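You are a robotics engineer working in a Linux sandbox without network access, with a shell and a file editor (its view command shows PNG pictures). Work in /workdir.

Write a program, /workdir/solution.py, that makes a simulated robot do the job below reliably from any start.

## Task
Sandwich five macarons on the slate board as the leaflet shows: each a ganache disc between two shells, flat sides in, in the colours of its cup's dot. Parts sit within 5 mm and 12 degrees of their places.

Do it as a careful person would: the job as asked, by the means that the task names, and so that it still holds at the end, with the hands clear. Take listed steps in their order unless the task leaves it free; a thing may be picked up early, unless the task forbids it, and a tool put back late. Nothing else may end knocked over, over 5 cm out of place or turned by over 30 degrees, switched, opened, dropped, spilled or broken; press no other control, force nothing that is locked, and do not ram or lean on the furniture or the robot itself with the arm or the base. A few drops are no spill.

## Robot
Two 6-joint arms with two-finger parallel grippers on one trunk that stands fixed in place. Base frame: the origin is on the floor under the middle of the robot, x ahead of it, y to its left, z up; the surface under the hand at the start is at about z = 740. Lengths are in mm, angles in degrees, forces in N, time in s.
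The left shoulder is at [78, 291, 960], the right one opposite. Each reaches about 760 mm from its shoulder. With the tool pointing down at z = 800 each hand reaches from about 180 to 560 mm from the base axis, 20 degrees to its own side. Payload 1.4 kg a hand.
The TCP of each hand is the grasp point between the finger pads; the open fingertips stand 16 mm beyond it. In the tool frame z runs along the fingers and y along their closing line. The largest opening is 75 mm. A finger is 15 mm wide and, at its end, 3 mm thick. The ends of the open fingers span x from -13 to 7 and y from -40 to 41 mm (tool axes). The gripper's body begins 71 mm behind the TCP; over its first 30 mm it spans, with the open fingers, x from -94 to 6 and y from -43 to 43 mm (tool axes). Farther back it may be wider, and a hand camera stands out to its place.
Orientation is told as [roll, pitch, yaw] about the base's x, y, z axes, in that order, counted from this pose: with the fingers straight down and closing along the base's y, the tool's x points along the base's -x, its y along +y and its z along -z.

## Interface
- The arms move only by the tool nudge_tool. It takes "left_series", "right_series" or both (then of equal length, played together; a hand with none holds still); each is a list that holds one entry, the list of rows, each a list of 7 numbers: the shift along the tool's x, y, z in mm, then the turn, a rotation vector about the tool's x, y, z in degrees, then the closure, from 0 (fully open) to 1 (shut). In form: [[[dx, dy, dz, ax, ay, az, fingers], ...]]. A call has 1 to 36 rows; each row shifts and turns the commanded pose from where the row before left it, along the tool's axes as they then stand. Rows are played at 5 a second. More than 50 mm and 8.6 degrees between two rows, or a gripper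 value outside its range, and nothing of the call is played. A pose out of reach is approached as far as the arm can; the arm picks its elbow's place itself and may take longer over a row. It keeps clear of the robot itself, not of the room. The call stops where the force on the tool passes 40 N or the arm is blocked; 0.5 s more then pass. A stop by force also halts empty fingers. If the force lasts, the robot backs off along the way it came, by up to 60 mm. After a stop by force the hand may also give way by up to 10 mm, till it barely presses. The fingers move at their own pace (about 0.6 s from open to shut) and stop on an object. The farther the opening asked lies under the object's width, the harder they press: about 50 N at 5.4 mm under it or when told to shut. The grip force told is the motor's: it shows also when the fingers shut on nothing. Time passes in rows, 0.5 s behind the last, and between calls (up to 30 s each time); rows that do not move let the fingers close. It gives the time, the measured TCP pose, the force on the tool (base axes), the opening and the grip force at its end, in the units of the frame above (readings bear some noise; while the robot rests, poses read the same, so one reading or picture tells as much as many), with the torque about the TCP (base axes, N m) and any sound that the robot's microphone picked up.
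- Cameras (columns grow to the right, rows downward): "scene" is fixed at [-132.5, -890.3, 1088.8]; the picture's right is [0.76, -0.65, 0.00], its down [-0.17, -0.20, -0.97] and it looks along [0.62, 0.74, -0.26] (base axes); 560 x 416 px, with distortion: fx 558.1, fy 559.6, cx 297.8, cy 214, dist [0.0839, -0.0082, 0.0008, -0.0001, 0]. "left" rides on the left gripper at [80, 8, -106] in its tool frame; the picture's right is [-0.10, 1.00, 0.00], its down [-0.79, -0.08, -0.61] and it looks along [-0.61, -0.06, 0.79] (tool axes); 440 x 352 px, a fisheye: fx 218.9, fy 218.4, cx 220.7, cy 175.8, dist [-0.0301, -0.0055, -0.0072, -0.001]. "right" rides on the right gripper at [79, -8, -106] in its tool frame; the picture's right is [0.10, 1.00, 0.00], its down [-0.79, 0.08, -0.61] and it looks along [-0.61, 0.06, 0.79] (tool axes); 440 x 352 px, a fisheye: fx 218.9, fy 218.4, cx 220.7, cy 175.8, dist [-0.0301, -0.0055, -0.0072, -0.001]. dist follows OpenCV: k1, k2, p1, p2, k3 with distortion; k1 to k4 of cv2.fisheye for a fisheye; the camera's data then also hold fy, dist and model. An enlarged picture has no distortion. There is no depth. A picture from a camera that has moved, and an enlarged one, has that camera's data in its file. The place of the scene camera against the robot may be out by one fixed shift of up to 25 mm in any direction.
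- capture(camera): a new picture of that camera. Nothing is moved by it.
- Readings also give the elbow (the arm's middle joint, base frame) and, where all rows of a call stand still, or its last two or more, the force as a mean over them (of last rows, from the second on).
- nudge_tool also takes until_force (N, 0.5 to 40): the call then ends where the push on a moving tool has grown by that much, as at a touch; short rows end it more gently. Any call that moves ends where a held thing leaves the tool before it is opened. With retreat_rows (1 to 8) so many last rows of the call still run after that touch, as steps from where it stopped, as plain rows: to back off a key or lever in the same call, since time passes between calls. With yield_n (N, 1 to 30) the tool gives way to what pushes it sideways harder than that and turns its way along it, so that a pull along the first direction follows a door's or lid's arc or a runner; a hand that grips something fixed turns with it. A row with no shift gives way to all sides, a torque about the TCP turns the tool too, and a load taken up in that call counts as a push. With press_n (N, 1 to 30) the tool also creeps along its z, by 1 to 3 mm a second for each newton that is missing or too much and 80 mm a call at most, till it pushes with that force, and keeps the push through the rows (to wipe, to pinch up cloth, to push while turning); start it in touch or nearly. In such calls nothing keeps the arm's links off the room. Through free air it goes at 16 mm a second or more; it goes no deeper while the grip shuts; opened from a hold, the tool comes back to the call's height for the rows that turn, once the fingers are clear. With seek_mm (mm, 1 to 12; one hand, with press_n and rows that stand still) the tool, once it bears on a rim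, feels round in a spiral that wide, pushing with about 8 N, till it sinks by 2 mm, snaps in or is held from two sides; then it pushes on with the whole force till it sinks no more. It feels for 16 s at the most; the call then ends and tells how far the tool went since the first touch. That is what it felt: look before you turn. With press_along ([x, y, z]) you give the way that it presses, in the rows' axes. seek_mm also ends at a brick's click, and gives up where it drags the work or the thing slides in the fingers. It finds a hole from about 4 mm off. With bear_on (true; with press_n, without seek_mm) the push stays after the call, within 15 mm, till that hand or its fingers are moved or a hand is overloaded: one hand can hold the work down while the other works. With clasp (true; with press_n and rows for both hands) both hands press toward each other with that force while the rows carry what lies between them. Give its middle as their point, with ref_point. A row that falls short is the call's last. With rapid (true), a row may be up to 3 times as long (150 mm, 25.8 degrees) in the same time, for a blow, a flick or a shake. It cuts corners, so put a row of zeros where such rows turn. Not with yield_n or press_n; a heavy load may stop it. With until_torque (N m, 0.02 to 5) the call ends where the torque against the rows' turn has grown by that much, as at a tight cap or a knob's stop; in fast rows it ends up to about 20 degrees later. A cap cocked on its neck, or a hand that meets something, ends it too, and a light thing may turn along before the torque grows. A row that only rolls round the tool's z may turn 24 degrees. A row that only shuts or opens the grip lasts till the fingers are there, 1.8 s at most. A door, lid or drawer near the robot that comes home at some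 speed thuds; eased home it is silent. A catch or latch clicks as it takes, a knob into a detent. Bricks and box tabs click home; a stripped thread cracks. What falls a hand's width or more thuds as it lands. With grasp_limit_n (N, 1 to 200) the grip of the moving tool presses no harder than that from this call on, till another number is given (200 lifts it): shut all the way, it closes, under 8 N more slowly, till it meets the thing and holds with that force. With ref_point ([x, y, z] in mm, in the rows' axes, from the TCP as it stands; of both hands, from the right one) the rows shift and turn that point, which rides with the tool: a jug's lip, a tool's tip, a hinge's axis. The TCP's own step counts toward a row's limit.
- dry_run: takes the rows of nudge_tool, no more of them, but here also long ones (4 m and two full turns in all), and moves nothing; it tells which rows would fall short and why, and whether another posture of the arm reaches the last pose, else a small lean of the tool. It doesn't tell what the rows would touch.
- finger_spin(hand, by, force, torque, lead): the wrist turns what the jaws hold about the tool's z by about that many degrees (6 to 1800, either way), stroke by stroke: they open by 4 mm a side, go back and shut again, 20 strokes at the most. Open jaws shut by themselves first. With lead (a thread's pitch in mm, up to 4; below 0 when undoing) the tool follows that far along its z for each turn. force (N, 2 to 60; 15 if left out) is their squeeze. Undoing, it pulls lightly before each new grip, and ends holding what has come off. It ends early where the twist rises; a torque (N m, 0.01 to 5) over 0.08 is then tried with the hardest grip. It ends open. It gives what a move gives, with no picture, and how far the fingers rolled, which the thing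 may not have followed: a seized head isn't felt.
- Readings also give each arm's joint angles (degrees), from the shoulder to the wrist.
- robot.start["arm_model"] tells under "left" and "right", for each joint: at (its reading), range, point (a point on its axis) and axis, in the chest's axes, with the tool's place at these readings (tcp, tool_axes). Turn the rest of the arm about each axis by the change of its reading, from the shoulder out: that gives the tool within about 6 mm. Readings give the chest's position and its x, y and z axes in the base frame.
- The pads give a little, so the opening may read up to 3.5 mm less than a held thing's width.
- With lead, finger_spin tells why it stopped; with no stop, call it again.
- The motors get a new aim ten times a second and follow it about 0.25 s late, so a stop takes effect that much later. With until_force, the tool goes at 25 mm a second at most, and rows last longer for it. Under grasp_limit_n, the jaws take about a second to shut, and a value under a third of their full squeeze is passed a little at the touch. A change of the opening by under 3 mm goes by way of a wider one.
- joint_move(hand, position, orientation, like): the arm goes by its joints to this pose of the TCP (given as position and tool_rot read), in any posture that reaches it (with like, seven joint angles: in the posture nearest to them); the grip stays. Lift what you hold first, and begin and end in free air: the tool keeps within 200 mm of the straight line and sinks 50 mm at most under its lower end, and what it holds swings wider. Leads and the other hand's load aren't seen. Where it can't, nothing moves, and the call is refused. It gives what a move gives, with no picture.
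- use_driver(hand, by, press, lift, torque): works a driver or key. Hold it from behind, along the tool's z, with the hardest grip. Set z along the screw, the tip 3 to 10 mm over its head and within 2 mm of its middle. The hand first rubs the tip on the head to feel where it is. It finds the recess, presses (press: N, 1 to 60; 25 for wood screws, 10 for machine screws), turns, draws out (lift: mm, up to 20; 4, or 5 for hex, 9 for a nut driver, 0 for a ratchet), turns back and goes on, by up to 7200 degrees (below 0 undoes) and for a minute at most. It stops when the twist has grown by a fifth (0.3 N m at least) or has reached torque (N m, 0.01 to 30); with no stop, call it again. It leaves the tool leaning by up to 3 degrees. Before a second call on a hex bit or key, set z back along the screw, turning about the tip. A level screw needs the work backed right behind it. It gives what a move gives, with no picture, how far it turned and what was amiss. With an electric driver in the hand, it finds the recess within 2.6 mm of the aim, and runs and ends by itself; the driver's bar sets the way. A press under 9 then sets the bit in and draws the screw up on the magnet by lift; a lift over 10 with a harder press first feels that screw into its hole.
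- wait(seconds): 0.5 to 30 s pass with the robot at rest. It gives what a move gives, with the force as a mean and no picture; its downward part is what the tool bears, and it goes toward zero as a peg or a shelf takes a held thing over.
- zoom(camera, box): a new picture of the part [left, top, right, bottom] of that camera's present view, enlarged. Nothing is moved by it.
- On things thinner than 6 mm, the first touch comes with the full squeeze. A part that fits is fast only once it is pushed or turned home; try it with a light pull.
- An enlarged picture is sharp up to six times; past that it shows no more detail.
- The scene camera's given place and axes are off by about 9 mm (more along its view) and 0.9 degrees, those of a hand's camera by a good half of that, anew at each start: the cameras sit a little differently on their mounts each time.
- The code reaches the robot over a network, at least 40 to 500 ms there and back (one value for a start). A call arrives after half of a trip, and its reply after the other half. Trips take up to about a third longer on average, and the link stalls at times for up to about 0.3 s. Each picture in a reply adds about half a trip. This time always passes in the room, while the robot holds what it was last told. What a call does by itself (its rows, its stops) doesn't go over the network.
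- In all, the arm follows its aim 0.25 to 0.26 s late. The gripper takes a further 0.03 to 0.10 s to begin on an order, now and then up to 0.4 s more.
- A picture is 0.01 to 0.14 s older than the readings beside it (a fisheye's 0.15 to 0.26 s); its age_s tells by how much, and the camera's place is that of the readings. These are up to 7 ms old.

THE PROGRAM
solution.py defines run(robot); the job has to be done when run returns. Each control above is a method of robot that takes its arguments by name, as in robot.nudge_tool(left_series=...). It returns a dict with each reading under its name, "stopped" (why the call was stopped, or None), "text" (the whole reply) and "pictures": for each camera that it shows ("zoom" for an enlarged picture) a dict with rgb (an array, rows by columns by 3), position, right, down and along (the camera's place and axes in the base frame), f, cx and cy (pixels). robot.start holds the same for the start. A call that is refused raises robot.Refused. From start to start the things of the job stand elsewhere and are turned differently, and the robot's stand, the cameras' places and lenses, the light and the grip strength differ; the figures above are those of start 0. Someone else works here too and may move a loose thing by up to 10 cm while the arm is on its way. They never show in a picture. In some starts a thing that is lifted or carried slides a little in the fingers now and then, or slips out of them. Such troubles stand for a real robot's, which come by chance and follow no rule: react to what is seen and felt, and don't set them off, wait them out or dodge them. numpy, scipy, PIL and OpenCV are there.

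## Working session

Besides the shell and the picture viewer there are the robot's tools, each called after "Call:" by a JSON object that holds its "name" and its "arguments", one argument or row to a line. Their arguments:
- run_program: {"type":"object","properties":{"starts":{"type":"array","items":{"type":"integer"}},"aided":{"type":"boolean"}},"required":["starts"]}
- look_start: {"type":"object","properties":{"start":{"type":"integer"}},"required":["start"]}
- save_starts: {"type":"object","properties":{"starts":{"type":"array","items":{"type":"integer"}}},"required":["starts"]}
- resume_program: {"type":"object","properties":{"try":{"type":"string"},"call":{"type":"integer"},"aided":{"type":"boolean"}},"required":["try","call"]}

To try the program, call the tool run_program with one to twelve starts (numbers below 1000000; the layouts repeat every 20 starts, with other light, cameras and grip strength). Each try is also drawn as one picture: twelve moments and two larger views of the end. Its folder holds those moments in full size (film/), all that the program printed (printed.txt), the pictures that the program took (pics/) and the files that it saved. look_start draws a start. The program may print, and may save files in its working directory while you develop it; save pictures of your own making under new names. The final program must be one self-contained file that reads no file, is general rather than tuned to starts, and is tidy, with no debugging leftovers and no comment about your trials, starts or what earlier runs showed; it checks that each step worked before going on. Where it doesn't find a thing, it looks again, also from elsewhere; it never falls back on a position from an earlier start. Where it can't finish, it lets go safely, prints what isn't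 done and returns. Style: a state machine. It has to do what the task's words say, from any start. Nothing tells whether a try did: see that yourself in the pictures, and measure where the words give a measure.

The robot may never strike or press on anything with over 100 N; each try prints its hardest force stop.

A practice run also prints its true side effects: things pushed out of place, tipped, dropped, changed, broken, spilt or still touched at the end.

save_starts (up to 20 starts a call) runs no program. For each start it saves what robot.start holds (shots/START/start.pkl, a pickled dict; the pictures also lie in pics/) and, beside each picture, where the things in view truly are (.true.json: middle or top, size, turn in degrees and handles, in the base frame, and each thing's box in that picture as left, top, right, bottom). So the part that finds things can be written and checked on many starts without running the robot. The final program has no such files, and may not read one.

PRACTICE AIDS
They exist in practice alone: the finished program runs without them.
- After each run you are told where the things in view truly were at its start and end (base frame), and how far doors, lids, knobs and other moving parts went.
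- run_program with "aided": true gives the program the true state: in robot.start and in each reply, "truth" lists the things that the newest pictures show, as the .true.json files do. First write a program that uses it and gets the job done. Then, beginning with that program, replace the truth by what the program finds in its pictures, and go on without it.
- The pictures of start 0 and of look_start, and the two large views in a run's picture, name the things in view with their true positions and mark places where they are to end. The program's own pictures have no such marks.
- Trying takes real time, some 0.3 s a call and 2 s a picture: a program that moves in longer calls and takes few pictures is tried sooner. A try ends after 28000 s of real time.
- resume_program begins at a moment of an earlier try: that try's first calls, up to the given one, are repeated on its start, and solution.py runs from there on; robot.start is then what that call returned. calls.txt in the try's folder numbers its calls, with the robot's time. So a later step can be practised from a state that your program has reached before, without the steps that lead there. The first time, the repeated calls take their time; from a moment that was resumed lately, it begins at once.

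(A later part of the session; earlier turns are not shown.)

View /workdir/v/s353.png

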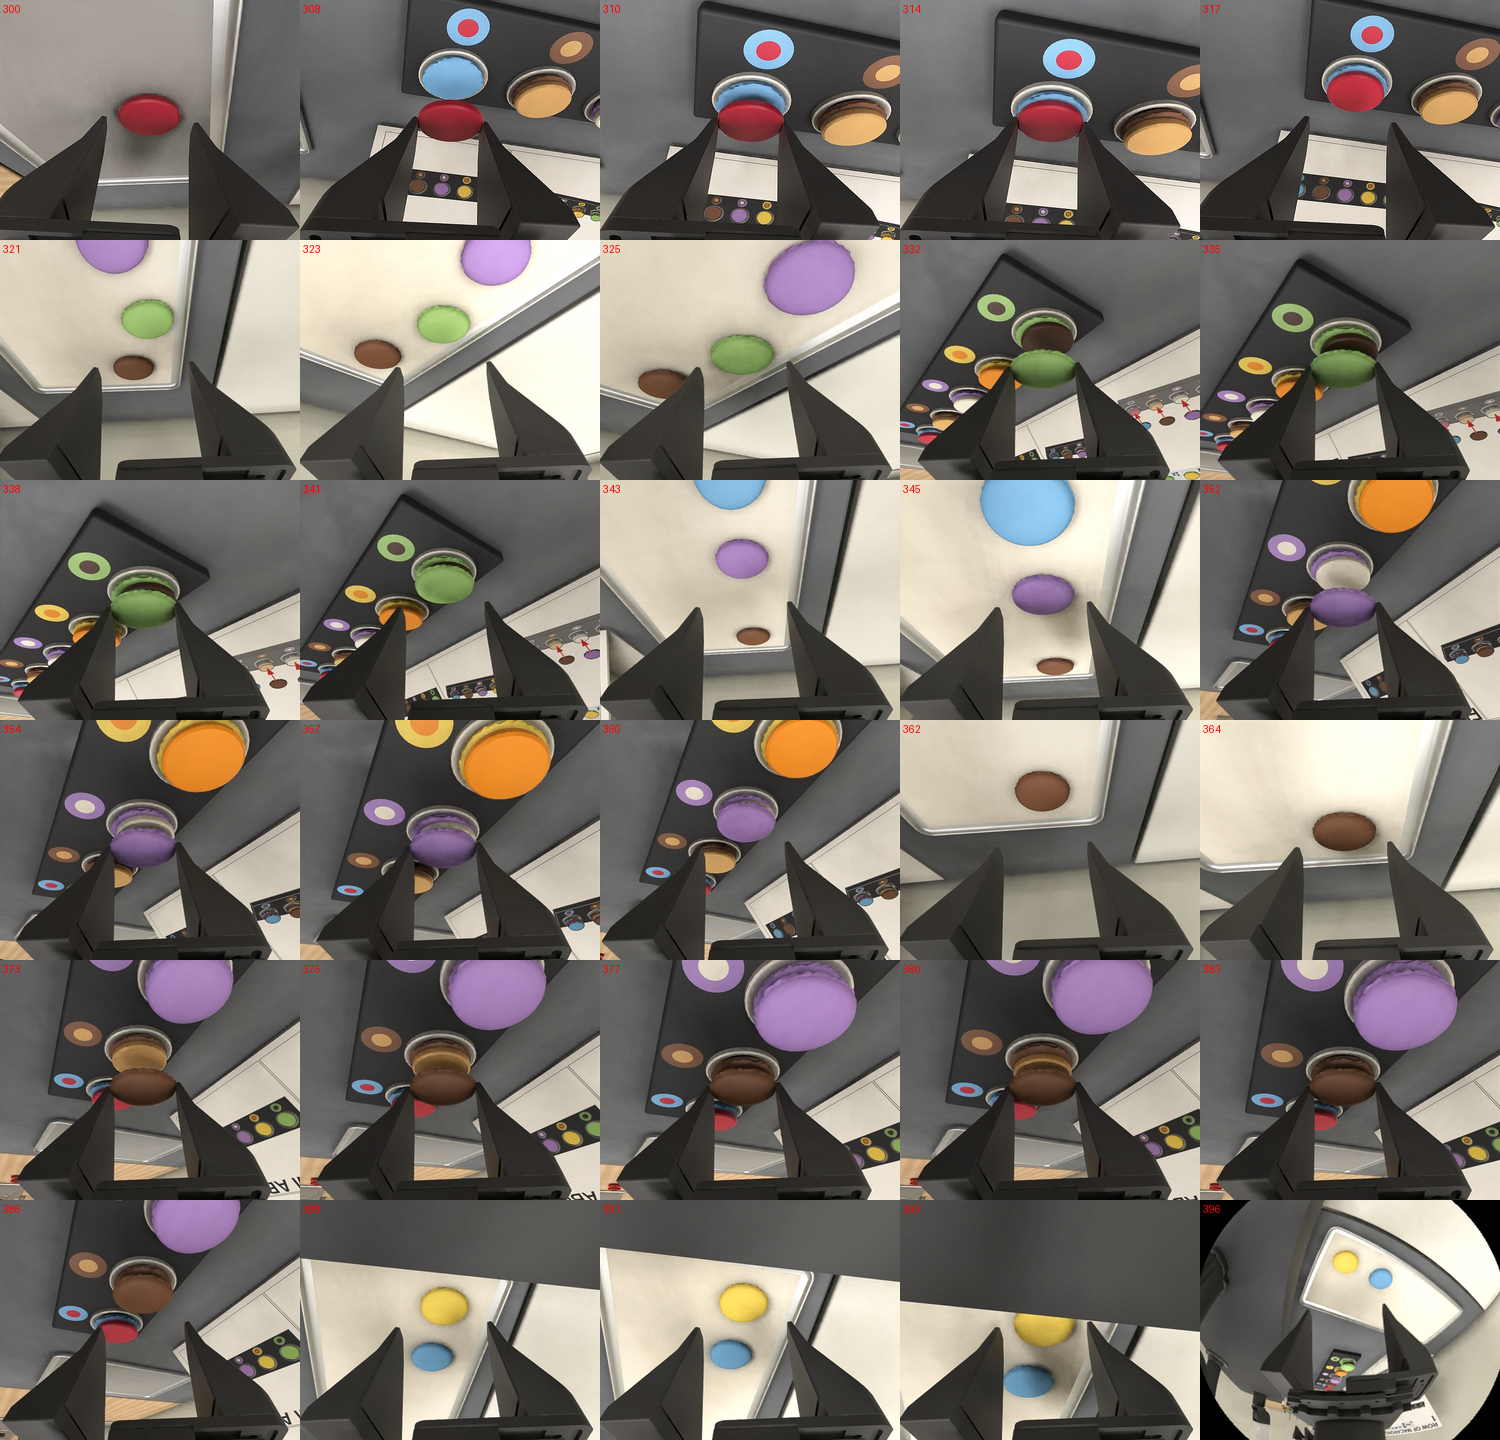

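```bash
cd /workdir && cat > bias.py <<'E'
import numpy as np,sys
E=[]
for fn in sys.argv[1:]:
  for line in open(fn):
    t=line.replace('|',' ').split(); s=t[0]; bx,by,a=map(float,t[1:4]); v=t[4:]
    P=np.array([[np.nan if x=='-' else float(x) for x in v[2*i:2*i+2]] for i in range(15)])
    best=None
    for da in np.arange(-0.5,0.51,0.1):
        r=np.radians(a+da); ex=np.array([np.cos(r),np.sin(r)]); ey=np.array([-np.sin(r),np.cos(r)])
        G=np.array([[bx,by]+ex*66*(i//3-2)+ey*13.5 for i in range(15)])
        c=np.sum((P-G)[::3]**2)
        if best is None or c<best[0]: best=c,P-G
    E.append(best[1])
E=np.array(E); np.set_printoptions(precision=1,suppress=True)
for i,n in enumerate('green choc greenU yellow mango yellowU purple vanilla purpleU brown caramel brownU blue rasp blueU'.split()):
    print('%8s'%n,np.nanmean(E[:,i],0),np.nanstd(E[:,i],0),'rms %.1f'%np.sqrt(np.nanmean((E[:,i]**2).sum(1))))
E
python3 bias.py m035.txt m036.txt m038.txt; cat t83.py; grep -A22 "== AIM vanilla" runs/037_start335/log.txt runs/034_start222/log.txt runs/034_start226/log.txt -h | grep "held\|rests\|check" | cut -c1-170; sed -n 458,510p solution.py
```

```text
   green [-0.2  0.1] [0.6 0.4] rms 0.8
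    choc [0.5 0.3] [1.4 1. ] rms 1.8
  greenU [0.1 0.1] [1. 1.] rms 1.4
  yellow [-0.2  0.1] [0.5 0.5] rms 0.7
   mango [ 0.2 -0.1] [0.9 1. ] rms 1.4
 yellowU [0.2 0.1] [1.3 0.9] rms 1.6
  purple [-0.1  0. ] [0.6 0.5] rms 0.8
 vanilla [1.7 0.5] [0.8 0.6] rms 2.1
 purpleU [-0.  -0.1] [1.3 0.8] rms 1.5
   brown [-0.2  0. ] [0.6 0.5] rms 0.8
 caramel [0.1 0.2] [1.  1.2] rms 1.5
  brownU [-0.1 -0. ] [1.1 1. ] rms 1.5
    blue [-0.2  0.2] [0.5 0.5] rms 0.7
    rasp [-0.5 -0. ] [1.2 0.7] rms 1.5
   blueU [-0.4 -0.5] [1.1 1. ] rms 1.6
# displacement of parts between the last look before release and the check
import sys,re,glob,numpy as np
np.set_printoptions(precision=1,suppress=True)
def nums(s): return np.array([float(x) for x in re.findall(r'-?\d+\.?\d*',s)])
rows=[]
for f in sum((sorted(glob.glob(f'runs/{p}*/log.txt')) for p in sys.argv[1:]),[]):
    L=open(f).read().splitlines(); rest=None
    for i,l in enumerate(L):
        if l.startswith('=='): st=l.split()
        if l.startswith(' move'): hand=l.split()[1]; F=nums(l.split(' F ')[1].split(']')[0])
        if l.startswith('   to'): to=nums(l)
        if l.startswith('  rests') and 'array' in l: rest=(nums(l.split('array')[1])[:4],F,to,i)
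        if l.startswith('== CHOOSE'): rest=None
        if l.startswith('  check') and rest is not None and 'array' in l:
            c=nums(l.split('array')[1])[:4]; d=c[:3]-rest[0][:3]
            if abs(c[2])<4:
                yaw=np.radians(rest[2][3]); a=d[0]*np.cos(yaw)+d[1]*np.sin(yaw); s=-d[0]*np.sin(yaw)+d[1]*np.cos(yaw)
                rows.append((f.split('/')[1],st[2],st[3],hand,a,s,d[2],rest[1],rest[2][4],rest[0][2],rest[0][3],to[5:],rest[3]))
for k in('lower','ganache','upper'):
    R=[r for r in rows if r[2]==k]; D=np.array([r[4:6] for r in R]); n=np.linalg.norm(D,axis=1)
    print(k,len(R),'mean',D.mean(0),'sd',D.std(0),'>2:',(n>2).sum(),'>3:',(n>3).sum())
    for c in sorted({r[1] for r in R}): print('   ',c,'%.2f'%np.mean([np.hypot(r[4],r[5]) for r in R if r[1]==c]),end='')
    print()
for r in rows:
    if np.hypot(r[4],r[5])>2.5: print(r[0],r[1],r[2],r[3],'ahead %.1f side %.1f dz %.0f'%r[4:7],'F',r[7],'pitch',r[8],'z',r[9],'tilt',r[10],'risemiss',r[11],r[12])
  held [-2.3 -0.  -1.3] miss [ 1.2 -0.3  2. ] 0.46 0.96 0
  held [-0.3 -0.4 -0.6] miss [-1.9  0.1 -2.9] 0.62 0.88 0
  held [-2.6 -0.3 -2.9] miss [-0.   0.1 -0.1] 0.73 1.00 0
  rests [ 0.6 -0.1  0.6] by grip [-0.5 -0.3  1.6] ('TRUE', (array([ 1.5,  0.2, -0.4]), 1))
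  held [-5.  -0.  -1.2] miss [-0.9 -0.1 -0.5] 0.36 0.91 5
  held [-5.8 -0.1 -1.6] miss [ 2.  -0.1 -2.1] 0.70 0.97 0
  held [-4.5 -0.  -0.1] miss [-0.1 -0.1 -0.6] 0.66 0.93 0
  held [-4.5 -0.1 -0.9] miss [-0.  -0.  -0.1] 0.71 1.00 0
    tangents = np.roll(pixels, -1, 0) - np.roll(pixels, 1, 0)
    normals = tangents[:, ::-1] * [1, -1] / (np.linalg.norm(tangents, axis=1, keepdims=True) + 1e-9)
    return offsets, pixels, normals * np.sign(np.sum(normals * (pixels - pixels.mean(0))))


def find_edges(view, pixels, normals, reach, colour, kind):
    """Where along each normal the thing ends (in pixels), whether that is clear, and whether its hue runs on.

    A coloured part ends where its hue ends, so that shade and shadow don't count.  Without a colour,
    or where the hue runs on into the part below, the steepest fall into the dark is taken."""
    steps = np.arange(-reach - 2, reach + 2.01, 0.5)
    strip = view.colours(pixels[:, None] + normals[:, None] * steps[:, None])
    change = np.pad(strip[:, 2:] - strip[:, :-2], ((0, 0), (1, 1), (0, 0)))
    index, rows = np.arange(len(steps)), np.arange(len(pixels))
    strength, runs_on = -change.sum(2) / np.sqrt(3), np.zeros(len(pixels), bool)
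    end = np.argmax(strength / (strip.sum(2) + 10) ** 2, 1) - 1.5
    if colour is not None:
        hue_end = np.argmin(np.cumsum(_foreignness(strip, colour, kind) - 0.5, 1), 1) + 0.5
        runs_on = hue_end > len(steps) - 2
        end = np.where(runs_on, end, hue_end)
        strength = np.where(runs_on[:, None], strength, np.linalg.norm(change, axis=2))
    peak = np.argmax(strength * (np.abs(index - end[:, None]) <= 3), 1)
    top = strength[rows, peak]
    weights = np.maximum(strength - 0.5 * top[:, None], 0) * (np.abs(index - peak[:, None]) <= 3)
    clear = (top > np.where(runs_on, 8, 4)) & (peak > 2) & (peak < len(steps) - 3)
    return (weights * steps).sum(1) / np.maximum(weights.sum(1), 1e-6), clear, runs_on


def _foreignness(strip, colour, kind):
    """0 where a colour may be the part's own, lit or shaded; 1 where it is not.  Strips run outward."""
    own, tints = chroma(colour) - 0.333, chroma(strip) - 0.333
    light = strip.sum(2)
    ratio = light / np.clip(light[:, :4].mean(1, keepdims=True), 0.75 * colour.sum(), 1.6 * colour.sum())
    if kind == 'ganache' and colour.min() > (0.72 if colour.mean() > 90 else 0.8) * colour.max():
        darkest = 0.8 if colour.min() < 245 else 0.95
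        return np.clip(np.maximum(np.linalg.norm(tints - own, axis=2) / 0.07, 0.5 + (darkest - ratio) / 0.3), 0, 1)
    darkest = 0.0 if kind == 'upper' else 0.68
    along = tints @ own / norm(own)
    across = np.linalg.norm(tints - along[..., None] * own / norm(own), axis=2)
    paler = (1 - along / norm(own)) / 0.75
    other_hue = across / (0.035 + 0.45 * np.maximum(along, 0))
    return np.clip(np.max([paler, other_hue, (ratio - 1.15) / 0.5, 0.5 + (darkest - ratio) / 0.4], 0), 0, 1)


def fit_outline(view, kind, guess, reach=4.0, slant=0.01, tilt=(0, 0, 0)):
    """Fit a shape's outline to the picture's edges, from a guess at most reach mm and about slant degrees off.

    On the near side an edge may be the top's brink or the bottom of the flank, whichever it is closer to."""
    centre, tilt, level = np.array(guess, float), np.array(tilt, float), view.level(guess)
    scale = view.pixels_per_mm(centre)
    if (centre - view.pos) @ view.rot[:, 2] < 40 or scale * DIAMETER[kind] < 11:
        return None
    colour = None
```

```bash
cd /workdir && cmp solution.py old/final_3.py && echo same && wc solution.py && ls v | tail -20 && ls
```

```text
same
  2090  12644 106558 solution.py
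a.png
b.png
c54.pkl
c56.pkl
d1.txt
e0.txt
e1.txt
late0.png
late1.png
late2.png
late3.png
m59.pkl
s313a.png
s313b.png
s353.png
w53.pkl
wb_a.txt
wb_b.txt
bias.py
build.py
cal1.py
cal2.py
cal3.py
cal4.py
cal5.pkl
cal5.py
cal6.py
ds
ds2.py
dsl.py
ev.py
exp1.py
exp_base.py
f15.pkl
grasps.pkl
harness.py
kin.py
lib.py
log.txt
m035.txt
m036.txt
m038.txt
meas.py
mont.py
moves.pkl
old
pf.py
pics
pics.py
pn.py
pr.py
replay.py
runs
score.py
sheet.py
sheet2.py
shots
show.py
solution.py
sp.pkl
src
start0
story.py
t1.py
t10.py
t11.py
t12.py
t13.py
t14.py
t15.py
t16.py
t17.py
t18.py
t19.py
t2.py
t20.py
t21.py
t22.py
t23.py
t24.py
t25.py
t26.py
t27.py
t28.py
t29.py
t3.py
t30.py
t31.py
t32.py
t33.py
t34.py
t35.py
t36.py
t37.py
t38.py
t39.py
t4.py
t40.py
t41.py
t42.py
t43.py
t44.py
t45.py
t46.py
t47.py
t48.py
t49.py
t5.py
t50.py
t51.py
t52.py
t53.py
t54.py
t55.py
t56.py
t57.py
t58.py
t59.py
t6.py
t60.py
t61.py
t62.py
t63.py
t64.py
t65.py
t66.py
t67.py
t68.py
t69.py
t7.py
t70.py
t71.py
t72.py
t73.py
t74.py
t75.py
t76.py
t8.py
t80.py
t81.py
t82.py
t83.py
t84.py
t85.py
t86.py
t9.py
tab.py
v
views.pkl
vis.py
x_dry.py
x_fault.py
x_flip.py
x_hunt.py
x_lag.py
x_lean.py
x_slip.py
```

View /workdir/v/late0.png

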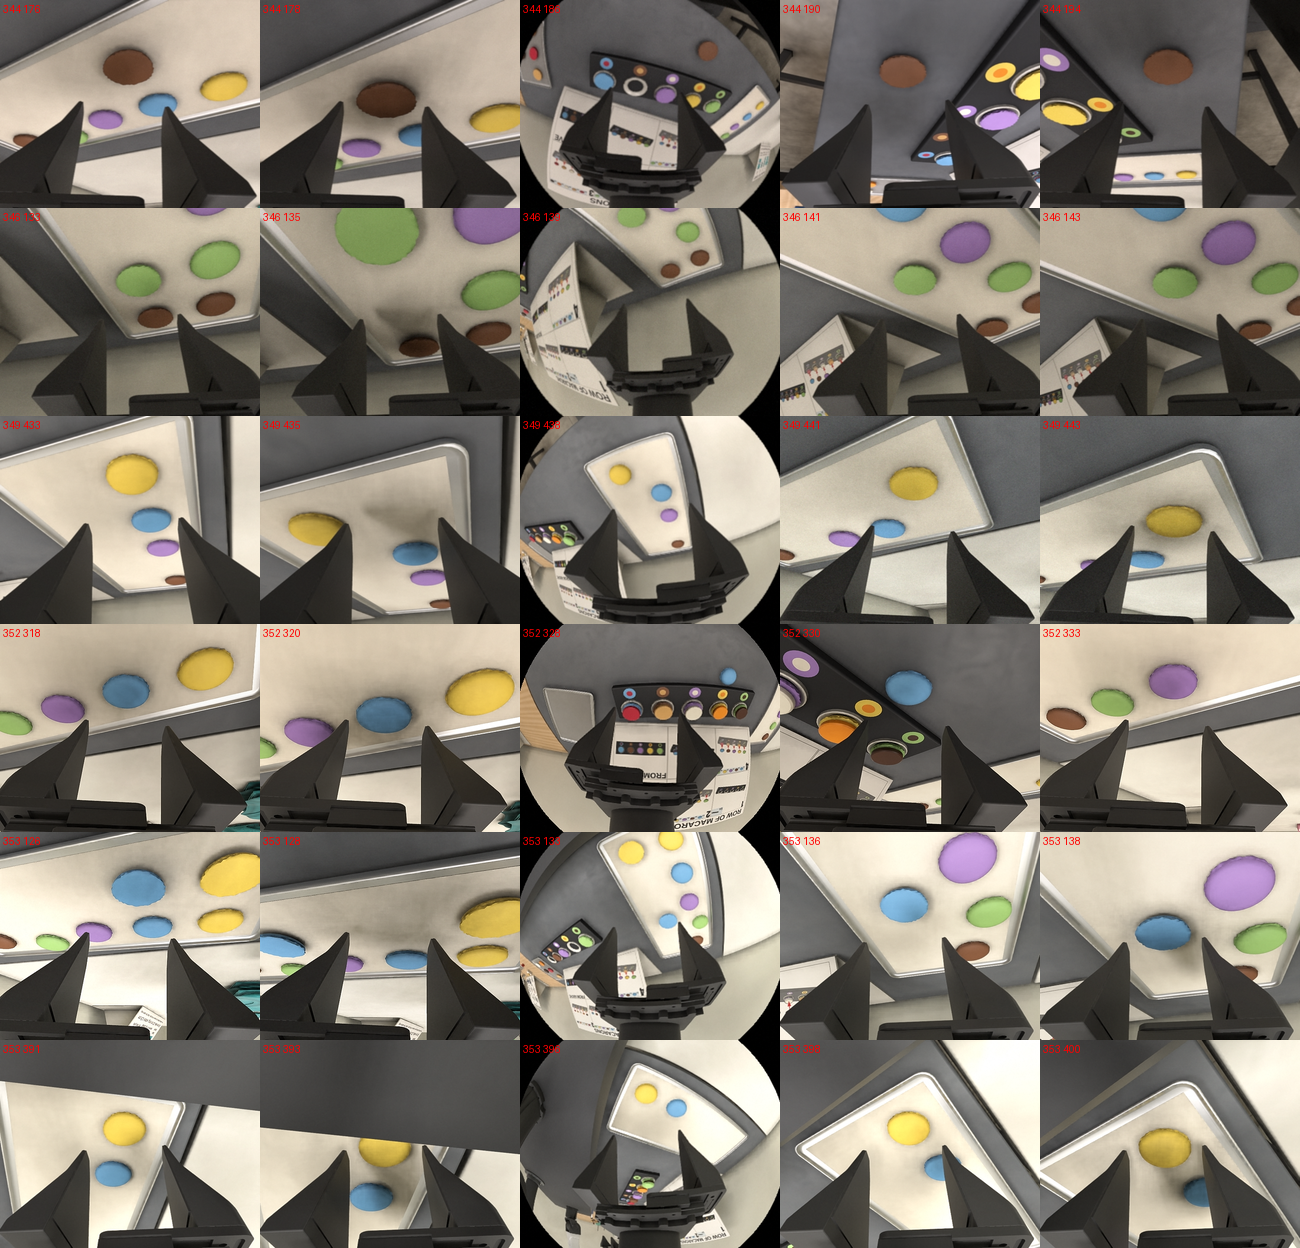

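View /workdir/v/late1.png

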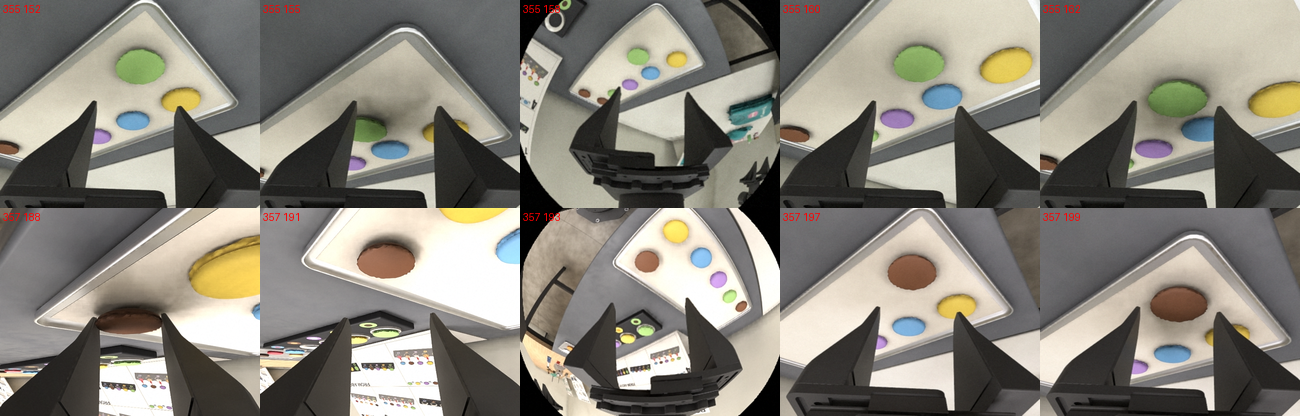

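```bash
cd /workdir && sed -n 1,520p solution.py
```

```text
"""Sandwich five macarons on the slate board.

The layers go on in the leaflet's order: all lower shells (flat side up), all
ganache discs, all upper shells (flat side down).  The hand cameras find the
things and calibrate the arms against them; every grasp and every placing is
aimed from a close picture and checked in another one.  A part that no single
arm can bring to its cup is handed over on a free spot of its tray.  One that
slips out of the fingers is sought, laid flat and, if need be, turned over.

Units: mm, degrees, N.  Positions are in the base frame unless said otherwise.
"""
import itertools
from collections import Counter
from copy import copy
from dataclasses import dataclass, field, replace
from enum import Enum, auto

import cv2
import numpy as np
from scipy.optimize import linear_sum_assignment
from scipy.spatial.transform import Rotation

# ---------------------------------------------------------------- the things

TABLE_Z, TRAY_Z, LEDGE_Z, SLATE_Z, RIM_Z = 740.0, 744.0, 748.5, 753.9, 758.1
CUP_OFFSETS, DOT_OFFSET = 66.0 * np.arange(-2, 3), 39.8
SLATE = np.array([-168, -56.5, 0]), np.array([168, 29.5, SLATE_Z])      # its corners, from the middle cup
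TRAY_REACH = 150.0                                                      # of the parts from their tray's middle
UP = np.array([0.0, 0.0, 1.0])


def lathe(profile):
    """Points on a body of revolution, from (height, radius) pairs."""
    turn = np.linspace(0, 2 * np.pi, 72, endpoint=False)
    return np.array([[r * np.cos(a), r * np.sin(a), z] for z, r in profile for a in turn])


SHELL_PROFILE = [(-5, 20.0), (-3, 20.65), (-0.5, 20.05), (1.5, 19.2), (3, 17.4), (4.2, 13.5), (5, 5)]
SHAPES = {
    'upper': lathe(SHELL_PROFILE),
    'lower': lathe([(-z, r) for z, r in SHELL_PROFILE]),
    'ganache': lathe([(-4, 17.5), (-3.1, 18.7), (3.1, 18.7), (4, 17.5)]),
    'dot': lathe([(0, 12.55)]),
    'rim': lathe([(0, 24.35), (SLATE_Z - RIM_Z, 24.35)]),
}
# The lit tops; the flanks under them may be lost in shadow.
FACES = {**SHAPES, 'lower': lathe([(5, 19.85), (3.3, 20.45)]), 'ganache': lathe([(4, 17.5), (3.1, 18.7)]),
         'rim': lathe([(0, 24.35)])}

DIAMETER = {'disc': 39.5, 'upper': 41.0, 'lower': 41.0, 'ganache': 37.2, 'dot': 25.1, 'rim': 48.7}
USUAL_Z = {'disc': 749.0, 'dot': SLATE_Z, 'rim': RIM_Z}
HALF_HEIGHT = {'lower': 5.0, 'ganache': 4.0, 'upper': 5.0}
FLAT_UP = {'lower': 1, 'ganache': 0, 'upper': -1}
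TURNED_OVER = {'lower': 'upper', 'ganache': 'ganache', 'upper': 'lower'}
LAYERS = ['lower', 'ganache', 'upper']
STACK_Z = {'lower': 759.7, 'ganache': 768.4, 'upper': 777.6}    # middles of the parts in a cup

PAPER_WHITE = np.array([1.017, 1.0, 0.938])     # in the light for which these colours hold
SHELL_COLOURS = {'green': (150, 188, 111), 'yellow': (217, 188, 81), 'purple': (159, 123, 178),
                 'blue': (107, 156, 190), 'brown': (121, 83, 58)}
GANACHE_COLOURS = {'mango': (240, 150, 58), 'vanilla': (228, 222, 205), 'caramel': (212, 165, 100),
                   'raspberry': (187, 56, 70), 'chocolate': (84, 63, 51)}
COLOURS = {**SHELL_COLOURS, **GANACHE_COLOURS}
# Hue range (degrees) and least saturations by which coloured discs are cut out of a picture.
HUE_BANDS = [((6, 66), (0.24, 0.32, 0.42)), ((6, 28), (0.32,)), ((38, 66), (0.32,)), ((66, 145), (0.15, 0.25)),
             ((172, 228), (0.14, 0.22, 0.3, 0.37)), ((245, 320), (0.09, 0.16, 0.22)), ((325, 368), (0.4,))]
WHITE_LEVELS = (110, 130, 150, 170, 190, 210, 228, 243)
LEAST_AGREEMENT, MOST_DOUBT, SIDE_CLEAR = 0.7, 5.0, 0.4
LEAST_LEAN, MOST_LEAN = 8.0, 58.0       # of a part that has come to rest against something

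LEAFLET_HALF_WIDTH, LEAFLET_LENGTH, LEAFLET_LEAN = 210.0, 300.0, 30.0

# ----------------------------------------------------------------- the robot

CAMERA_MOUNT = {'left': np.array([79.5, 7.8, -106.3]), 'right': np.array([79.5, -7.8, -106.3])}
FINGERTIP = np.array([6.5, 0.0, 16.0])      # tool frame: between the near corners of the tips
FULL_OPENING = 75.3
GRIP_FORCE, TOUCH_FORCE, STOP_FORCE = 10, 4, 12
CLOSE_UP = [110, 70, 330, 246]              # part of a hand camera's view around the fingertips
# Corners of a finger and of the gripper's body (tool frame; a finger's y counts from its pad).
FINGER_ENDS = [np.array(corners, float) for corners in (
    [(6.5, 0, 16), (6.5, 3, 16), (-3.5, 0, 16), (-3.5, 3, 16), (6.5, 0, -12), (6.5, 7, -12), (-32, 0, -12)],
    [(6.5, 0, -12), (6.5, 7, -12), (-32, 0, -12), (6.5, 0, -66), (6.5, 28, -66), (-94, 0, -66), (-94, 24, -66)])]
GRIPPER_BODY = np.array([(x, y, z) for x in (6, -94) for y in (-62, 62) for z in (-62, -104)], float)
# Balls (x, y, z, radius) that stand for a finger and for the rest of the hand when room is reckoned.
FINGER_BALLS = np.array([(4.5, 1.5, 14, 2), (-2, 1.5, 14, 2), (2, 3, 0, 4.5), (-14, 3, 2, 4),
                         (-3, 7, -25, 9), (-42, 7, -25, 9), (-80, 12, -62, 14)])
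BODY_BALLS = np.array([(x, y, -82, 19) for x in (-8, -78) for y in (-46, 0, 46)] + [(82, 0, -110, 20)])
ARM_RADIUS = 50.0
LEAST_ELBOW, STEADY_ELBOW = 20.0, 40.0      # an arm stretched beyond the second is slow to settle
PLAY = np.array([0.03, 0.27, 0.12, 0.5, 0.45, 0.44])    # how far friction holds each joint behind its command
PLATFORM = np.array([-400, -500, 0]), np.array([168, 500, 856])     # the robot's own stand

# ------------------------------------------------------------------ the work

HOVER_Z = 805.0                                             # of the fingertips, between the places
# Of the fingertips over a held part's underside: below its widest line, and clear of the cup's rim.
TIP_HEIGHT = {'lower': 5.5, 'ganache': 3.0, 'upper': 0.5}
# Steps by which a part goes down onto its goal.  Fingertips that bore on the ganache would drag it as they open.
SET_HEIGHTS = {'lower': (4, 1, -1, -2), 'ganache': (4, 1, -1), 'upper': (5, 2.2, 2.2)}
GRIP_SPREAD = np.array([2.0, 0.7, 1.5])                     # of a held part's place in the fingers
HELD_LOOKS = 0.99                                           # of its size, as the fingers shade its edge
OPEN_BY = 13.0                                              # over a part's width
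LEDGE_ROOM = 12.0                                           # between a finger and a tray's outer edge
PITCHES = np.arange(-10.0, 46, 5)
RELAY_COST = 2.5
LEANING_DEPTH = 2.5                                         # the fingertips go that much deeper round a leaning part
LEANING_DOUBT = 4.0                                         # of its place; the fingers may feel their way by that much
# A shell is turned over by taking it at the first pitch, standing it on its edge at the second, and leading it
# ahead while the edge, pressed onto the tray, stays behind.
TURNING_PITCHES, TURNING_WAY, TURNING_FORCES = (45.0, -35.0), 35.0, (4, 6, 8)
AIM_WITHIN, GOOD_WITHIN, ALLOWED = 2.0, 3.0, 4.0            # of a part from its place

# Stances as fingertips' x, y, z, then yaw and pitch.
PARKS = {'left': (203, 505, 965, 55, 0), 'right': (265, -443, 965, -35, 0)}
FIRST_LOOKS = [(340, -400, 950, -15, 55), (290, -340, 890, -15, 15), (300, -250, 870, 15, 30), (270, -130, 890, 5, 5)]
# The other looks hold for a leaflet that stands at NEAR_LEAFLET, and are shifted with the real one.
NEAR_LEAFLET = np.array([450.0, -190.0, 0.0])
CLOSE_LOOKS = {
    'right': [(340, -20, 850, 45, 30), (310, -100, 850, -10, 10), (320, -250, 835, 20, 20),
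              (300, -500, 850, -25, 10), (380, -490, 835, -20, 30)],
    'left': [(340, 270, 950, -5, 55), (330, 290, 845, -45, 30), (430, 170, 835, -10, 30), (290, 160, 850, -5, 10),
             (330, 40, 845, 10, 25), (300, -20, 855, -50, 20)]}
# Places from which a lost thing is sought: first counted from its last place, then from the leaflet.
NEARBY_LOOKS = [(0, 0), (-70, 0), (0, 110), (0, -110), (80, 0)]
TABLE_LOOKS = [(-150, 0), (-150, -170), (-140, -340), (-20, -340), (-150, 170), (-130, 350), (-10, 350)]

# ------------------------------------------------------------------ geometry

TOOL_DOWN = np.diag([-1.0, 1.0, -1.0])
JOINTS = [0, 1, 3, 4, 5, 6]


def norm(v):
    return float(np.linalg.norm(v))


def turn(rotvec):
    """Rotation matrix of a rotation vector in degrees (also of a stack of them)."""
    flat = Rotation.from_rotvec(np.reshape(rotvec, (-1, 3)), degrees=True).as_matrix()
    return flat.reshape(np.shape(rotvec) + (3,))


def rotvec(matrix):
    return Rotation.from_matrix(matrix.reshape(-1, 3, 3)).as_rotvec(degrees=True).reshape(matrix.shape[:-1])


def attitude(yaw, pitch):
    """Tool axes with a level closing line and the fingers leaning forward by pitch."""
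    return turn(np.multiply.outer(yaw, UP)) @ turn(np.multiply.outer(pitch, [0, -1, 0])) @ TOOL_DOWN


def bearing(v):
    return float(np.degrees(np.arctan2(v[1], v[0])))


def heading(yaw):
    angle = np.radians(yaw)
    return np.stack([np.cos(angle), np.sin(angle), np.zeros_like(angle)], -1)


def gap(a, b):
    """Distance as seen from above."""
    return norm(np.subtract(a[:2], b[:2]))


def box_distance(points, low, high):
    return np.linalg.norm(np.maximum(np.maximum(low - points, points - high), 0), axis=-1)


def line_distance(points, a, b):
    share = np.clip(np.sum((points - a) * (b - a), -1) / np.sum((b - a) ** 2, -1), 0, 1)
    return np.linalg.norm(points - a - share[..., None] * (b - a), axis=-1)


def at_height(p, z):
    return np.array([p[0], p[1], z], float)


def flip(matrix):
    """Transpose, for stacks too."""
    return np.swapaxes(matrix, -1, -2)


def apply(matrix, vector):
    """Matrix times vector, for stacks of either."""
    return (matrix @ np.asarray(vector, float)[..., None])[..., 0]


class Chain:
    """Kinematics of one arm."""

    def __init__(self, model, chest):
        self.home = np.array(model['at'])[JOINTS]
        self.limits = np.array(model['range'])[JOINTS]
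        self.points = np.array(model['point'])[JOINTS] + chest
        axes = np.array(model['axis'])[JOINTS]
        self.axes = axes / np.linalg.norm(axes, axis=1, keepdims=True)
        self.tcp = np.array(model['tcp']) + chest
        self.tool = Rotation.from_matrix(np.array(model['tool_axes']).T).as_matrix()
        self.shoulder = self.points[0]

    def forward(self, q):
        """TCP, tool axes, joint points and joint axes at the angles q (also at a stack of them)."""
        steps = turn(self.axes * (q - self.home)[..., None])
        rot, shift = np.broadcast_to(np.eye(3), q.shape[:-1] + (3, 3)), np.zeros(3)
        points, axes = [], []
        for j in range(6):
            points.append(rot @ self.points[j] + shift)
            axes.append(rot @ self.axes[j])
            rot = rot @ steps[..., j, :, :]
            shift = points[-1] - rot @ self.points[j]
        return rot @ self.tcp + shift, rot @ self.tool, np.stack(points, -2), np.stack(axes, -2)

    def inverse(self, p, rot, margin=0.0):
        """Joint angles for a pose (also for a stack), and how far, about in mm, they fall short."""
        q = np.broadcast_to(self.home, p.shape[:-1] + (6,)).copy()
        low, high = self.limits[:, 0] + margin, self.limits[:, 1] - margin
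        for _ in range(20):
            here, rot_here, points, axes = self.forward(q)
            miss = np.concatenate([p - here, 200 * np.radians(rotvec(rot @ flip(rot_here)))], -1)
            jac = np.concatenate([np.cross(axes, here[..., None, :] - points), 200 * axes], -1)
            step = np.degrees(np.linalg.solve(jac @ flip(jac) + 20 * np.eye(6), jac @ miss[..., None]))[..., 0]
            step *= np.minimum(1, 25 / (np.abs(step).max(-1, keepdims=True) + 1e-9))
            q, before = np.clip(q + step, low, high), q
            if np.abs(q - before).max() < 0.003:
                break
        return q, np.linalg.norm(miss, axis=-1)


# ------------------------------------------------------------------ pictures

class View:
    """A hand camera's picture, the arm's angles, and the camera's true pose as far as it is known."""

    def __init__(self, picture, q, opening, gains):
        self.rgb = np.minimum(picture['rgb'] * gains, 255).astype(np.float32)
        self.focal = np.array([picture['f'], picture.get('fy', picture['f'])])
        self.middle = np.array([picture['cx'], picture['cy']]) - 0.5
        self.fisheye = picture['dist'] if picture.get('model') == 'fisheye' else None
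        self.q, self.opening = q, opening
        self.drift = np.zeros(6)
        self.pos = self.rot = None
        self.gripper = self.cover = None
        self.sightings = []

    def _stretch(self, angle):
        k, a2 = self.fisheye, np.minimum(angle ** 2, 1.7)
        return 1 + a2 * (k[0] + a2 * (k[1] + a2 * (k[2] + a2 * k[3])))

    def pixels(self, points):
        local = (np.asarray(points, float) - self.pos) @ self.rot
        if self.fisheye is None:
            flat = local[..., :2] / np.maximum(local[..., 2:], 0.05 * np.linalg.norm(local, axis=-1, keepdims=True))
            return flat * self.focal + self.middle
        radius = np.maximum(np.linalg.norm(local[..., :2], axis=-1, keepdims=True), 1e-9)
        angle = np.arctan2(radius, local[..., 2:])
        return local[..., :2] / radius * angle * self._stretch(angle) * self.focal + self.middle

    def rays(self, pixels):
        flat = (np.asarray(pixels, float) - self.middle) / self.focal
        radius = np.maximum(np.linalg.norm(flat, axis=-1, keepdims=True), 1e-9)
        angle = np.arctan(radius)
        if self.fisheye is not None:
            for _ in range(8):
                angle = radius / self._stretch(angle)
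        return np.concatenate([flat / radius * np.sin(angle), np.cos(angle)], -1) @ self.rot.T

    def on_plane(self, pixels, z):
        rays = self.rays(pixels)
        return self.pos + rays * (z - self.pos[2]) / np.minimum(rays[..., 2:], -0.02)

    def colours(self, pixels):
        grid = np.asarray(pixels, np.float32).reshape(-1, pixels.shape[-2], 2)
        return cv2.remap(self.rgb, grid, None, cv2.INTER_LINEAR).reshape(pixels.shape[:-1] + (3,))

    def pixels_per_mm(self, point):
        return self.focal[0] / norm(point - self.pos)

    def _fill(self, points, level, margin):
        hull = cv2.convexHull(np.round(self.pixels(points)).astype(np.int32))
        cv2.fillConvexPoly(self.cover, hull, level)
        cv2.polylines(self.cover, [hull], True, level, max(1, int(2 * margin * self.pixels_per_mm(points.mean(0)))))

    def level(self, centre):
        """Of two things that overlap in the picture, the one with the higher level hides the other."""
        return float(centre[2] - 0.01 * gap(centre, self.pos))

    def block_out(self, things=()):
        """Note what the gripper and these (kind, centre) things hide."""
        self.cover = np.zeros(self.rgb.shape[:2], np.float32)
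        for kind, centre in sorted(things, key=lambda thing: self.level(thing[1])):
            self._fill(SHAPES[kind] + centre, self.level(centre), 1.0)
        for corners in self.gripper:
            self._fill(corners, 1e4, 1.0)
        if self.fisheye is not None:
            rows, columns = np.indices(self.cover.shape)
            self.cover[np.hypot(columns - self.middle[0], rows - self.middle[1]) > 0.97 * self.focal[0]] = 1e4

    def shows(self, pixels, level=1e3):
        """Which pixels lie in the picture with nothing of a higher level in front."""
        size = np.array(self.cover.shape[::-1])
        index = np.clip(np.round(pixels), 0, size - 1).astype(int)
        inside = ((pixels > 1) & (pixels < size - 2)).all(-1)
        return inside & (self.cover[index[..., 1], index[..., 0]] < level + 0.2)

    def ring(self, centre, radius, count=24):
        """Pixels of a level circle."""
        angles = np.linspace(0, 2 * np.pi, count, endpoint=False)
        return self.pixels(centre + radius * np.c_[np.cos(angles), np.sin(angles), np.zeros(count)])

    def colour_around(self, centre, radius, level=1e3):
        """Median colour on a level circle, or None where too little of it shows."""
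        pixels = self.ring(centre, radius)
        seen = self.shows(pixels, level)
        return np.median(self.colours(pixels)[seen], 0) if seen.mean() > 0.3 else None


def white_balance(rgb):
    """Gains that take away a camera's colour cast, judged by the brightest of the pale pixels in a picture."""
    pixels = rgb.reshape(-1, 3) + 1.0
    pale = pixels[(pixels.max(1) < 250) & (pixels.min(1) > 0.6 * pixels.max(1))]
    bright = pale[pale.sum(1) >= np.percentile(pale.sum(1), 90)]
    gains = PAPER_WHITE / np.median(bright / bright[:, 1:2], 0)
    return gains / gains.min()


def chroma(rgb):
    return (rgb + 4) / np.sum(rgb + 4, axis=-1, keepdims=True)


def unlikeness(rgb, name):
    """How far a colour lies from a named one, whatever the exposure; under 1 is a fair match."""
    gains = np.geomspace(0.5, 1.9, 30)
    shades = np.minimum(np.outer(gains, COLOURS[name]), 255)
    return float(np.min(np.linalg.norm(chroma(shades) - chroma(rgb), axis=1) / 0.05
                        + np.abs(np.log(shades.sum(1) / (rgb.sum() + 1))) / 0.3 + np.log(gains) ** 2 / 0.6))


def name_each(colours, names):
    """Give every list of colour readings its own name, so that they fit best together."""
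    names = list(names)
    _, picks = linear_sum_assignment([[np.mean([unlikeness(rgb, name) for rgb in readings]) for name in names]
                                      for readings in colours])
    return [names[i] for i in picks]


def akin(rgb, other):
    """Whether two colours may be the same one under another exposure."""
    a, b = chroma(rgb) - 1 / 3, chroma(other) - 1 / 3
    return norm(a - b) < 0.03 + 0.65 * max(norm(a), norm(b))


@dataclass
class Blob:
    """A round patch: a disc of any kind, a cup's dot or a cup's rim."""
    sort: str
    centre: np.ndarray
    width: float
    colour: np.ndarray
    flaw: float


def find_blobs(view, slack=0.15):
    """The round patches in a picture whose sizes are right within this share."""
    smooth = cv2.GaussianBlur(view.rgb, (0, 0), 0.7)
    hue, saturation, value = cv2.split(cv2.cvtColor(smooth / 255, cv2.COLOR_RGB2HSV))
    masks = [((hue - low) % 360 < high - low) & (saturation > least) & (value > 0.1)
             for (low, high), leasts in HUE_BANDS for least in leasts]
    masks += [(smooth.min(2) > level) & (saturation < 0.3) for level in WHITE_LEVELS]
    blobs = [_as_blob(view, contour, slack) for mask in masks
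             for contour in cv2.findContours(mask.astype(np.uint8), cv2.RETR_LIST, cv2.CHAIN_APPROX_NONE)[0]]
    kept = []
    for blob in sorted(filter(None, blobs), key=lambda b: b.flaw):
        if all(gap(blob.centre, other.centre) > 0.5 * other.width for other in kept):
            kept.append(blob)
    return kept


def _as_blob(view, contour, slack):
    area = -cv2.contourArea(contour, True)      # holes run the other way round
    if area < 40 or area < 0.88 * cv2.contourArea(cv2.convexHull(contour)):
        return None
    pixels, z = contour[:, 0].astype(float), USUAL_Z['disc']
    points = view.on_plane(pixels, z)
    centre = points.mean(0)
    slope = gap(centre, view.pos) / (view.pos[2] - z)
    if slope > 3 or view.shows(pixels, view.level(centre + 4 * UP)).mean() < 0.85:
        return None
    along = heading(bearing(centre - view.pos))
    frame = np.array([along, np.cross(UP, along)])
    local = (points - centre) @ frame.T
    length, width = np.ptp(local, axis=0) + 0.7 / view.pixels_per_mm(centre)
    fill = cv2.contourArea(local.astype(np.float32)) / (np.pi / 4 * np.prod(np.ptp(local, axis=0)) + 1e-6)
    if not (15 < width < 70 and 0.88 < fill < 1.12 and 1 - slack < length / width < 1 + slack + 0.22 * slope):
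        return None
    centre = centre + (local.max(0) + local.min(0)) / 2 @ frame
    core, colour, ground = (view.colour_around(centre, share * width) for share in (0.08, 0.4, 0.62))
    sort = None if core is None or colour is None or ground is None else _sort_of(core, colour, ground, width)
    if sort is None or abs(np.log(width / DIAMETER[sort])) > slack + 0.04:
        return None
    centre = view.on_plane(view.pixels(centre), USUAL_Z[sort])
    return Blob(sort, centre, width, colour, abs(fill - 1) + abs(np.log(width / DIAMETER[sort])))


def _sort_of(core, colour, ground, width):
    white = colour.min() > 0.76 * colour.max()
    stands_out = ground.sum() < 0.88 * colour.sum()
    if white and core.sum() < 0.55 * colour.sum() and width > 33:
        return 'rim'
    if norm(np.log((core + 20) / (colour + 20))) < 0.3 and width > 29:
        return 'disc' if stands_out or colour.min() < 0.9 * colour.max() else None
    return 'dot' if stands_out else None


@dataclass
class Sighting:
    """A thing's middle as measured in one picture: in the camera's frame, with its weights."""
    local: np.ndarray
    weights: np.ndarray
    share: float = 1.0          # of the whole outline, the part that fitted
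    agreement: float = 1.0      # of the visible outline, the part that fitted
    colour: np.ndarray = None
    tilt: np.ndarray = None     # a rotation vector
    mark: object = None         # what was seen,
    spot: np.ndarray = None     # and which point of it (x and y in its own frame, z as it is)

    def centre(self, view):
        return view.pos + view.rot @ self.local

    def centre_at(self, view, z):
        """The middle, if it lies at height z, and by how many spreads its size disagrees with that."""
        centre = self.centre(view)
        rise = np.linalg.solve(self.weights.T @ self.weights, view.rot[2])
        spread = rise @ view.rot[2] + 0.8 ** 2
        return centre + view.rot @ rise * (z - centre[2]) / spread, (centre[2] - z) / np.sqrt(spread)


def rough_sighting(view, blob, mark):
    """A blob as a sighting of a mark; its size tells its distance."""
    ray = blob.centre - view.pos
    sight, distance = ray / norm(ray), norm(view.on_plane(view.pixels(blob.centre), USUAL_Z['disc']) - view.pos)
    along = np.outer(sight, sight)
    weights = (np.eye(3) - along) / (1 + 1 / view.pixels_per_mm(blob.centre)) + along / (0.05 * distance)
    return Sighting(sight * distance * DIAMETER[blob.sort] / blob.width @ view.rot, weights @ view.rot,
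                    mark=mark, spot=USUAL_Z[blob.sort] * UP)


def outline(view, shape, centre, count=56):
    """Points spaced round a shape as it is seen: their offsets from its middle, pixels and outward normals."""
    pixels = view.pixels(shape + centre)
    hull = cv2.convexHull(pixels.astype(np.float32), returnPoints=False)[:, 0]
    hull = np.r_[hull, hull[0]]
    run = np.r_[0, np.cumsum(np.linalg.norm(np.diff(pixels[hull], axis=0), axis=1))]
    stops = np.linspace(0, run[-1], count, endpoint=False)
    offsets = np.array([np.interp(stops, run, column) for column in shape[hull].T]).T
    pixels = view.pixels(offsets + centre)
    tangents = np.roll(pixels, -1, 0) - np.roll(pixels, 1, 0)
    normals = tangents[:, ::-1] * [1, -1] / (np.linalg.norm(tangents, axis=1, keepdims=True) + 1e-9)
    return offsets, pixels, normals * np.sign(np.sum(normals * (pixels - pixels.mean(0))))


def find_edges(view, pixels, normals, reach, colour, kind):
    """Where along each normal the thing ends (in pixels), whether that is clear, and whether its hue runs on.

    A coloured part ends where its hue ends, so that shade and shadow don't count.  Without a colour,
    or where the hue runs on into the part below, the steepest fall into the dark is taken."""
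    steps = np.arange(-reach - 2, reach + 2.01, 0.5)
    strip = view.colours(pixels[:, None] + normals[:, None] * steps[:, None])
    change = np.pad(strip[:, 2:] - strip[:, :-2], ((0, 0), (1, 1), (0, 0)))
    index, rows = np.arange(len(steps)), np.arange(len(pixels))
    strength, runs_on = -change.sum(2) / np.sqrt(3), np.zeros(len(pixels), bool)
    end = np.argmax(strength / (strip.sum(2) + 10) ** 2, 1) - 1.5
    if colour is not None:
        hue_end = np.argmin(np.cumsum(_foreignness(strip, colour, kind) - 0.5, 1), 1) + 0.5
        runs_on = hue_end > len(steps) - 2
        end = np.where(runs_on, end, hue_end)
        strength = np.where(runs_on[:, None], strength, np.linalg.norm(change, axis=2))
    peak = np.argmax(strength * (np.abs(index - end[:, None]) <= 3), 1)
    top = strength[rows, peak]
    weights = np.maximum(strength - 0.5 * top[:, None], 0) * (np.abs(index - peak[:, None]) <= 3)
    clear = (top > np.where(runs_on, 8, 4)) & (peak > 2) & (peak < len(steps) - 3)
    return (weights * steps).sum(1) / np.maximum(weights.sum(1), 1e-6), clear, runs_on


def _foreignness(strip, colour, kind):
    """0 where a colour may be the part's own, lit or shaded; 1 where it is not.  Strips run outward."""
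    own, tints = chroma(colour) - 0.333, chroma(strip) - 0.333
    light = strip.sum(2)
    ratio = light / np.clip(light[:, :4].mean(1, keepdims=True), 0.75 * colour.sum(), 1.6 * colour.sum())
    if kind == 'ganache' and colour.min() > (0.72 if colour.mean() > 90 else 0.8) * colour.max():
        darkest = 0.8 if colour.min() < 245 else 0.95
        return np.clip(np.maximum(np.linalg.norm(tints - own, axis=2) / 0.07, 0.5 + (darkest - ratio) / 0.3), 0, 1)
    darkest = 0.0 if kind == 'upper' else 0.68
    along = tints @ own / norm(own)
    across = np.linalg.norm(tints - along[..., None] * own / norm(own), axis=2)
    paler = (1 - along / norm(own)) / 0.75
    other_hue = across / (0.035 + 0.45 * np.maximum(along, 0))
    return np.clip(np.max([paler, other_hue, (ratio - 1.15) / 0.5, 0.5 + (darkest - ratio) / 0.4], 0), 0, 1)


def fit_outline(view, kind, guess, reach=4.0, slant=0.01, tilt=(0, 0, 0)):
    """Fit a shape's outline to the picture's edges, from a guess at most reach mm and about slant degrees off.

    On the near side an edge may be the top's brink or the bottom of the flank, whichever it is closer to."""
    centre, tilt, level = np.array(guess, float), np.array(tilt, float), view.level(guess)
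    scale = view.pixels_per_mm(centre)
    if (centre - view.pos) @ view.rot[:, 2] < 40 or scale * DIAMETER[kind] < 11:
        return None
    colour = None
    if kind in LAYERS:
        colour = view.colour_around(centre + UP * HALF_HEIGHT[kind] * 0.8, 11, level)
        if colour is None:
            return None
    tolerance = 0.35 + (0.3 if kind in LAYERS else 0.1) * scale
    for span, leeway in ((reach, 0.1), (reach / 2, 0.5), (1.2, 8)):
        face, whole = (shapes[kind] @ turn(tilt).T for shapes in (FACES, SHAPES))
        offsets, pixels, normals = outline(view, face, centre)
        flank = np.subtract(*[(view.pixels(shape + centre) @ normals.T).max(0) for shape in (whole, face)])
        shifts, clear, runs_on = find_edges(view, pixels + normals * flank[:, None] / 2, normals,
```

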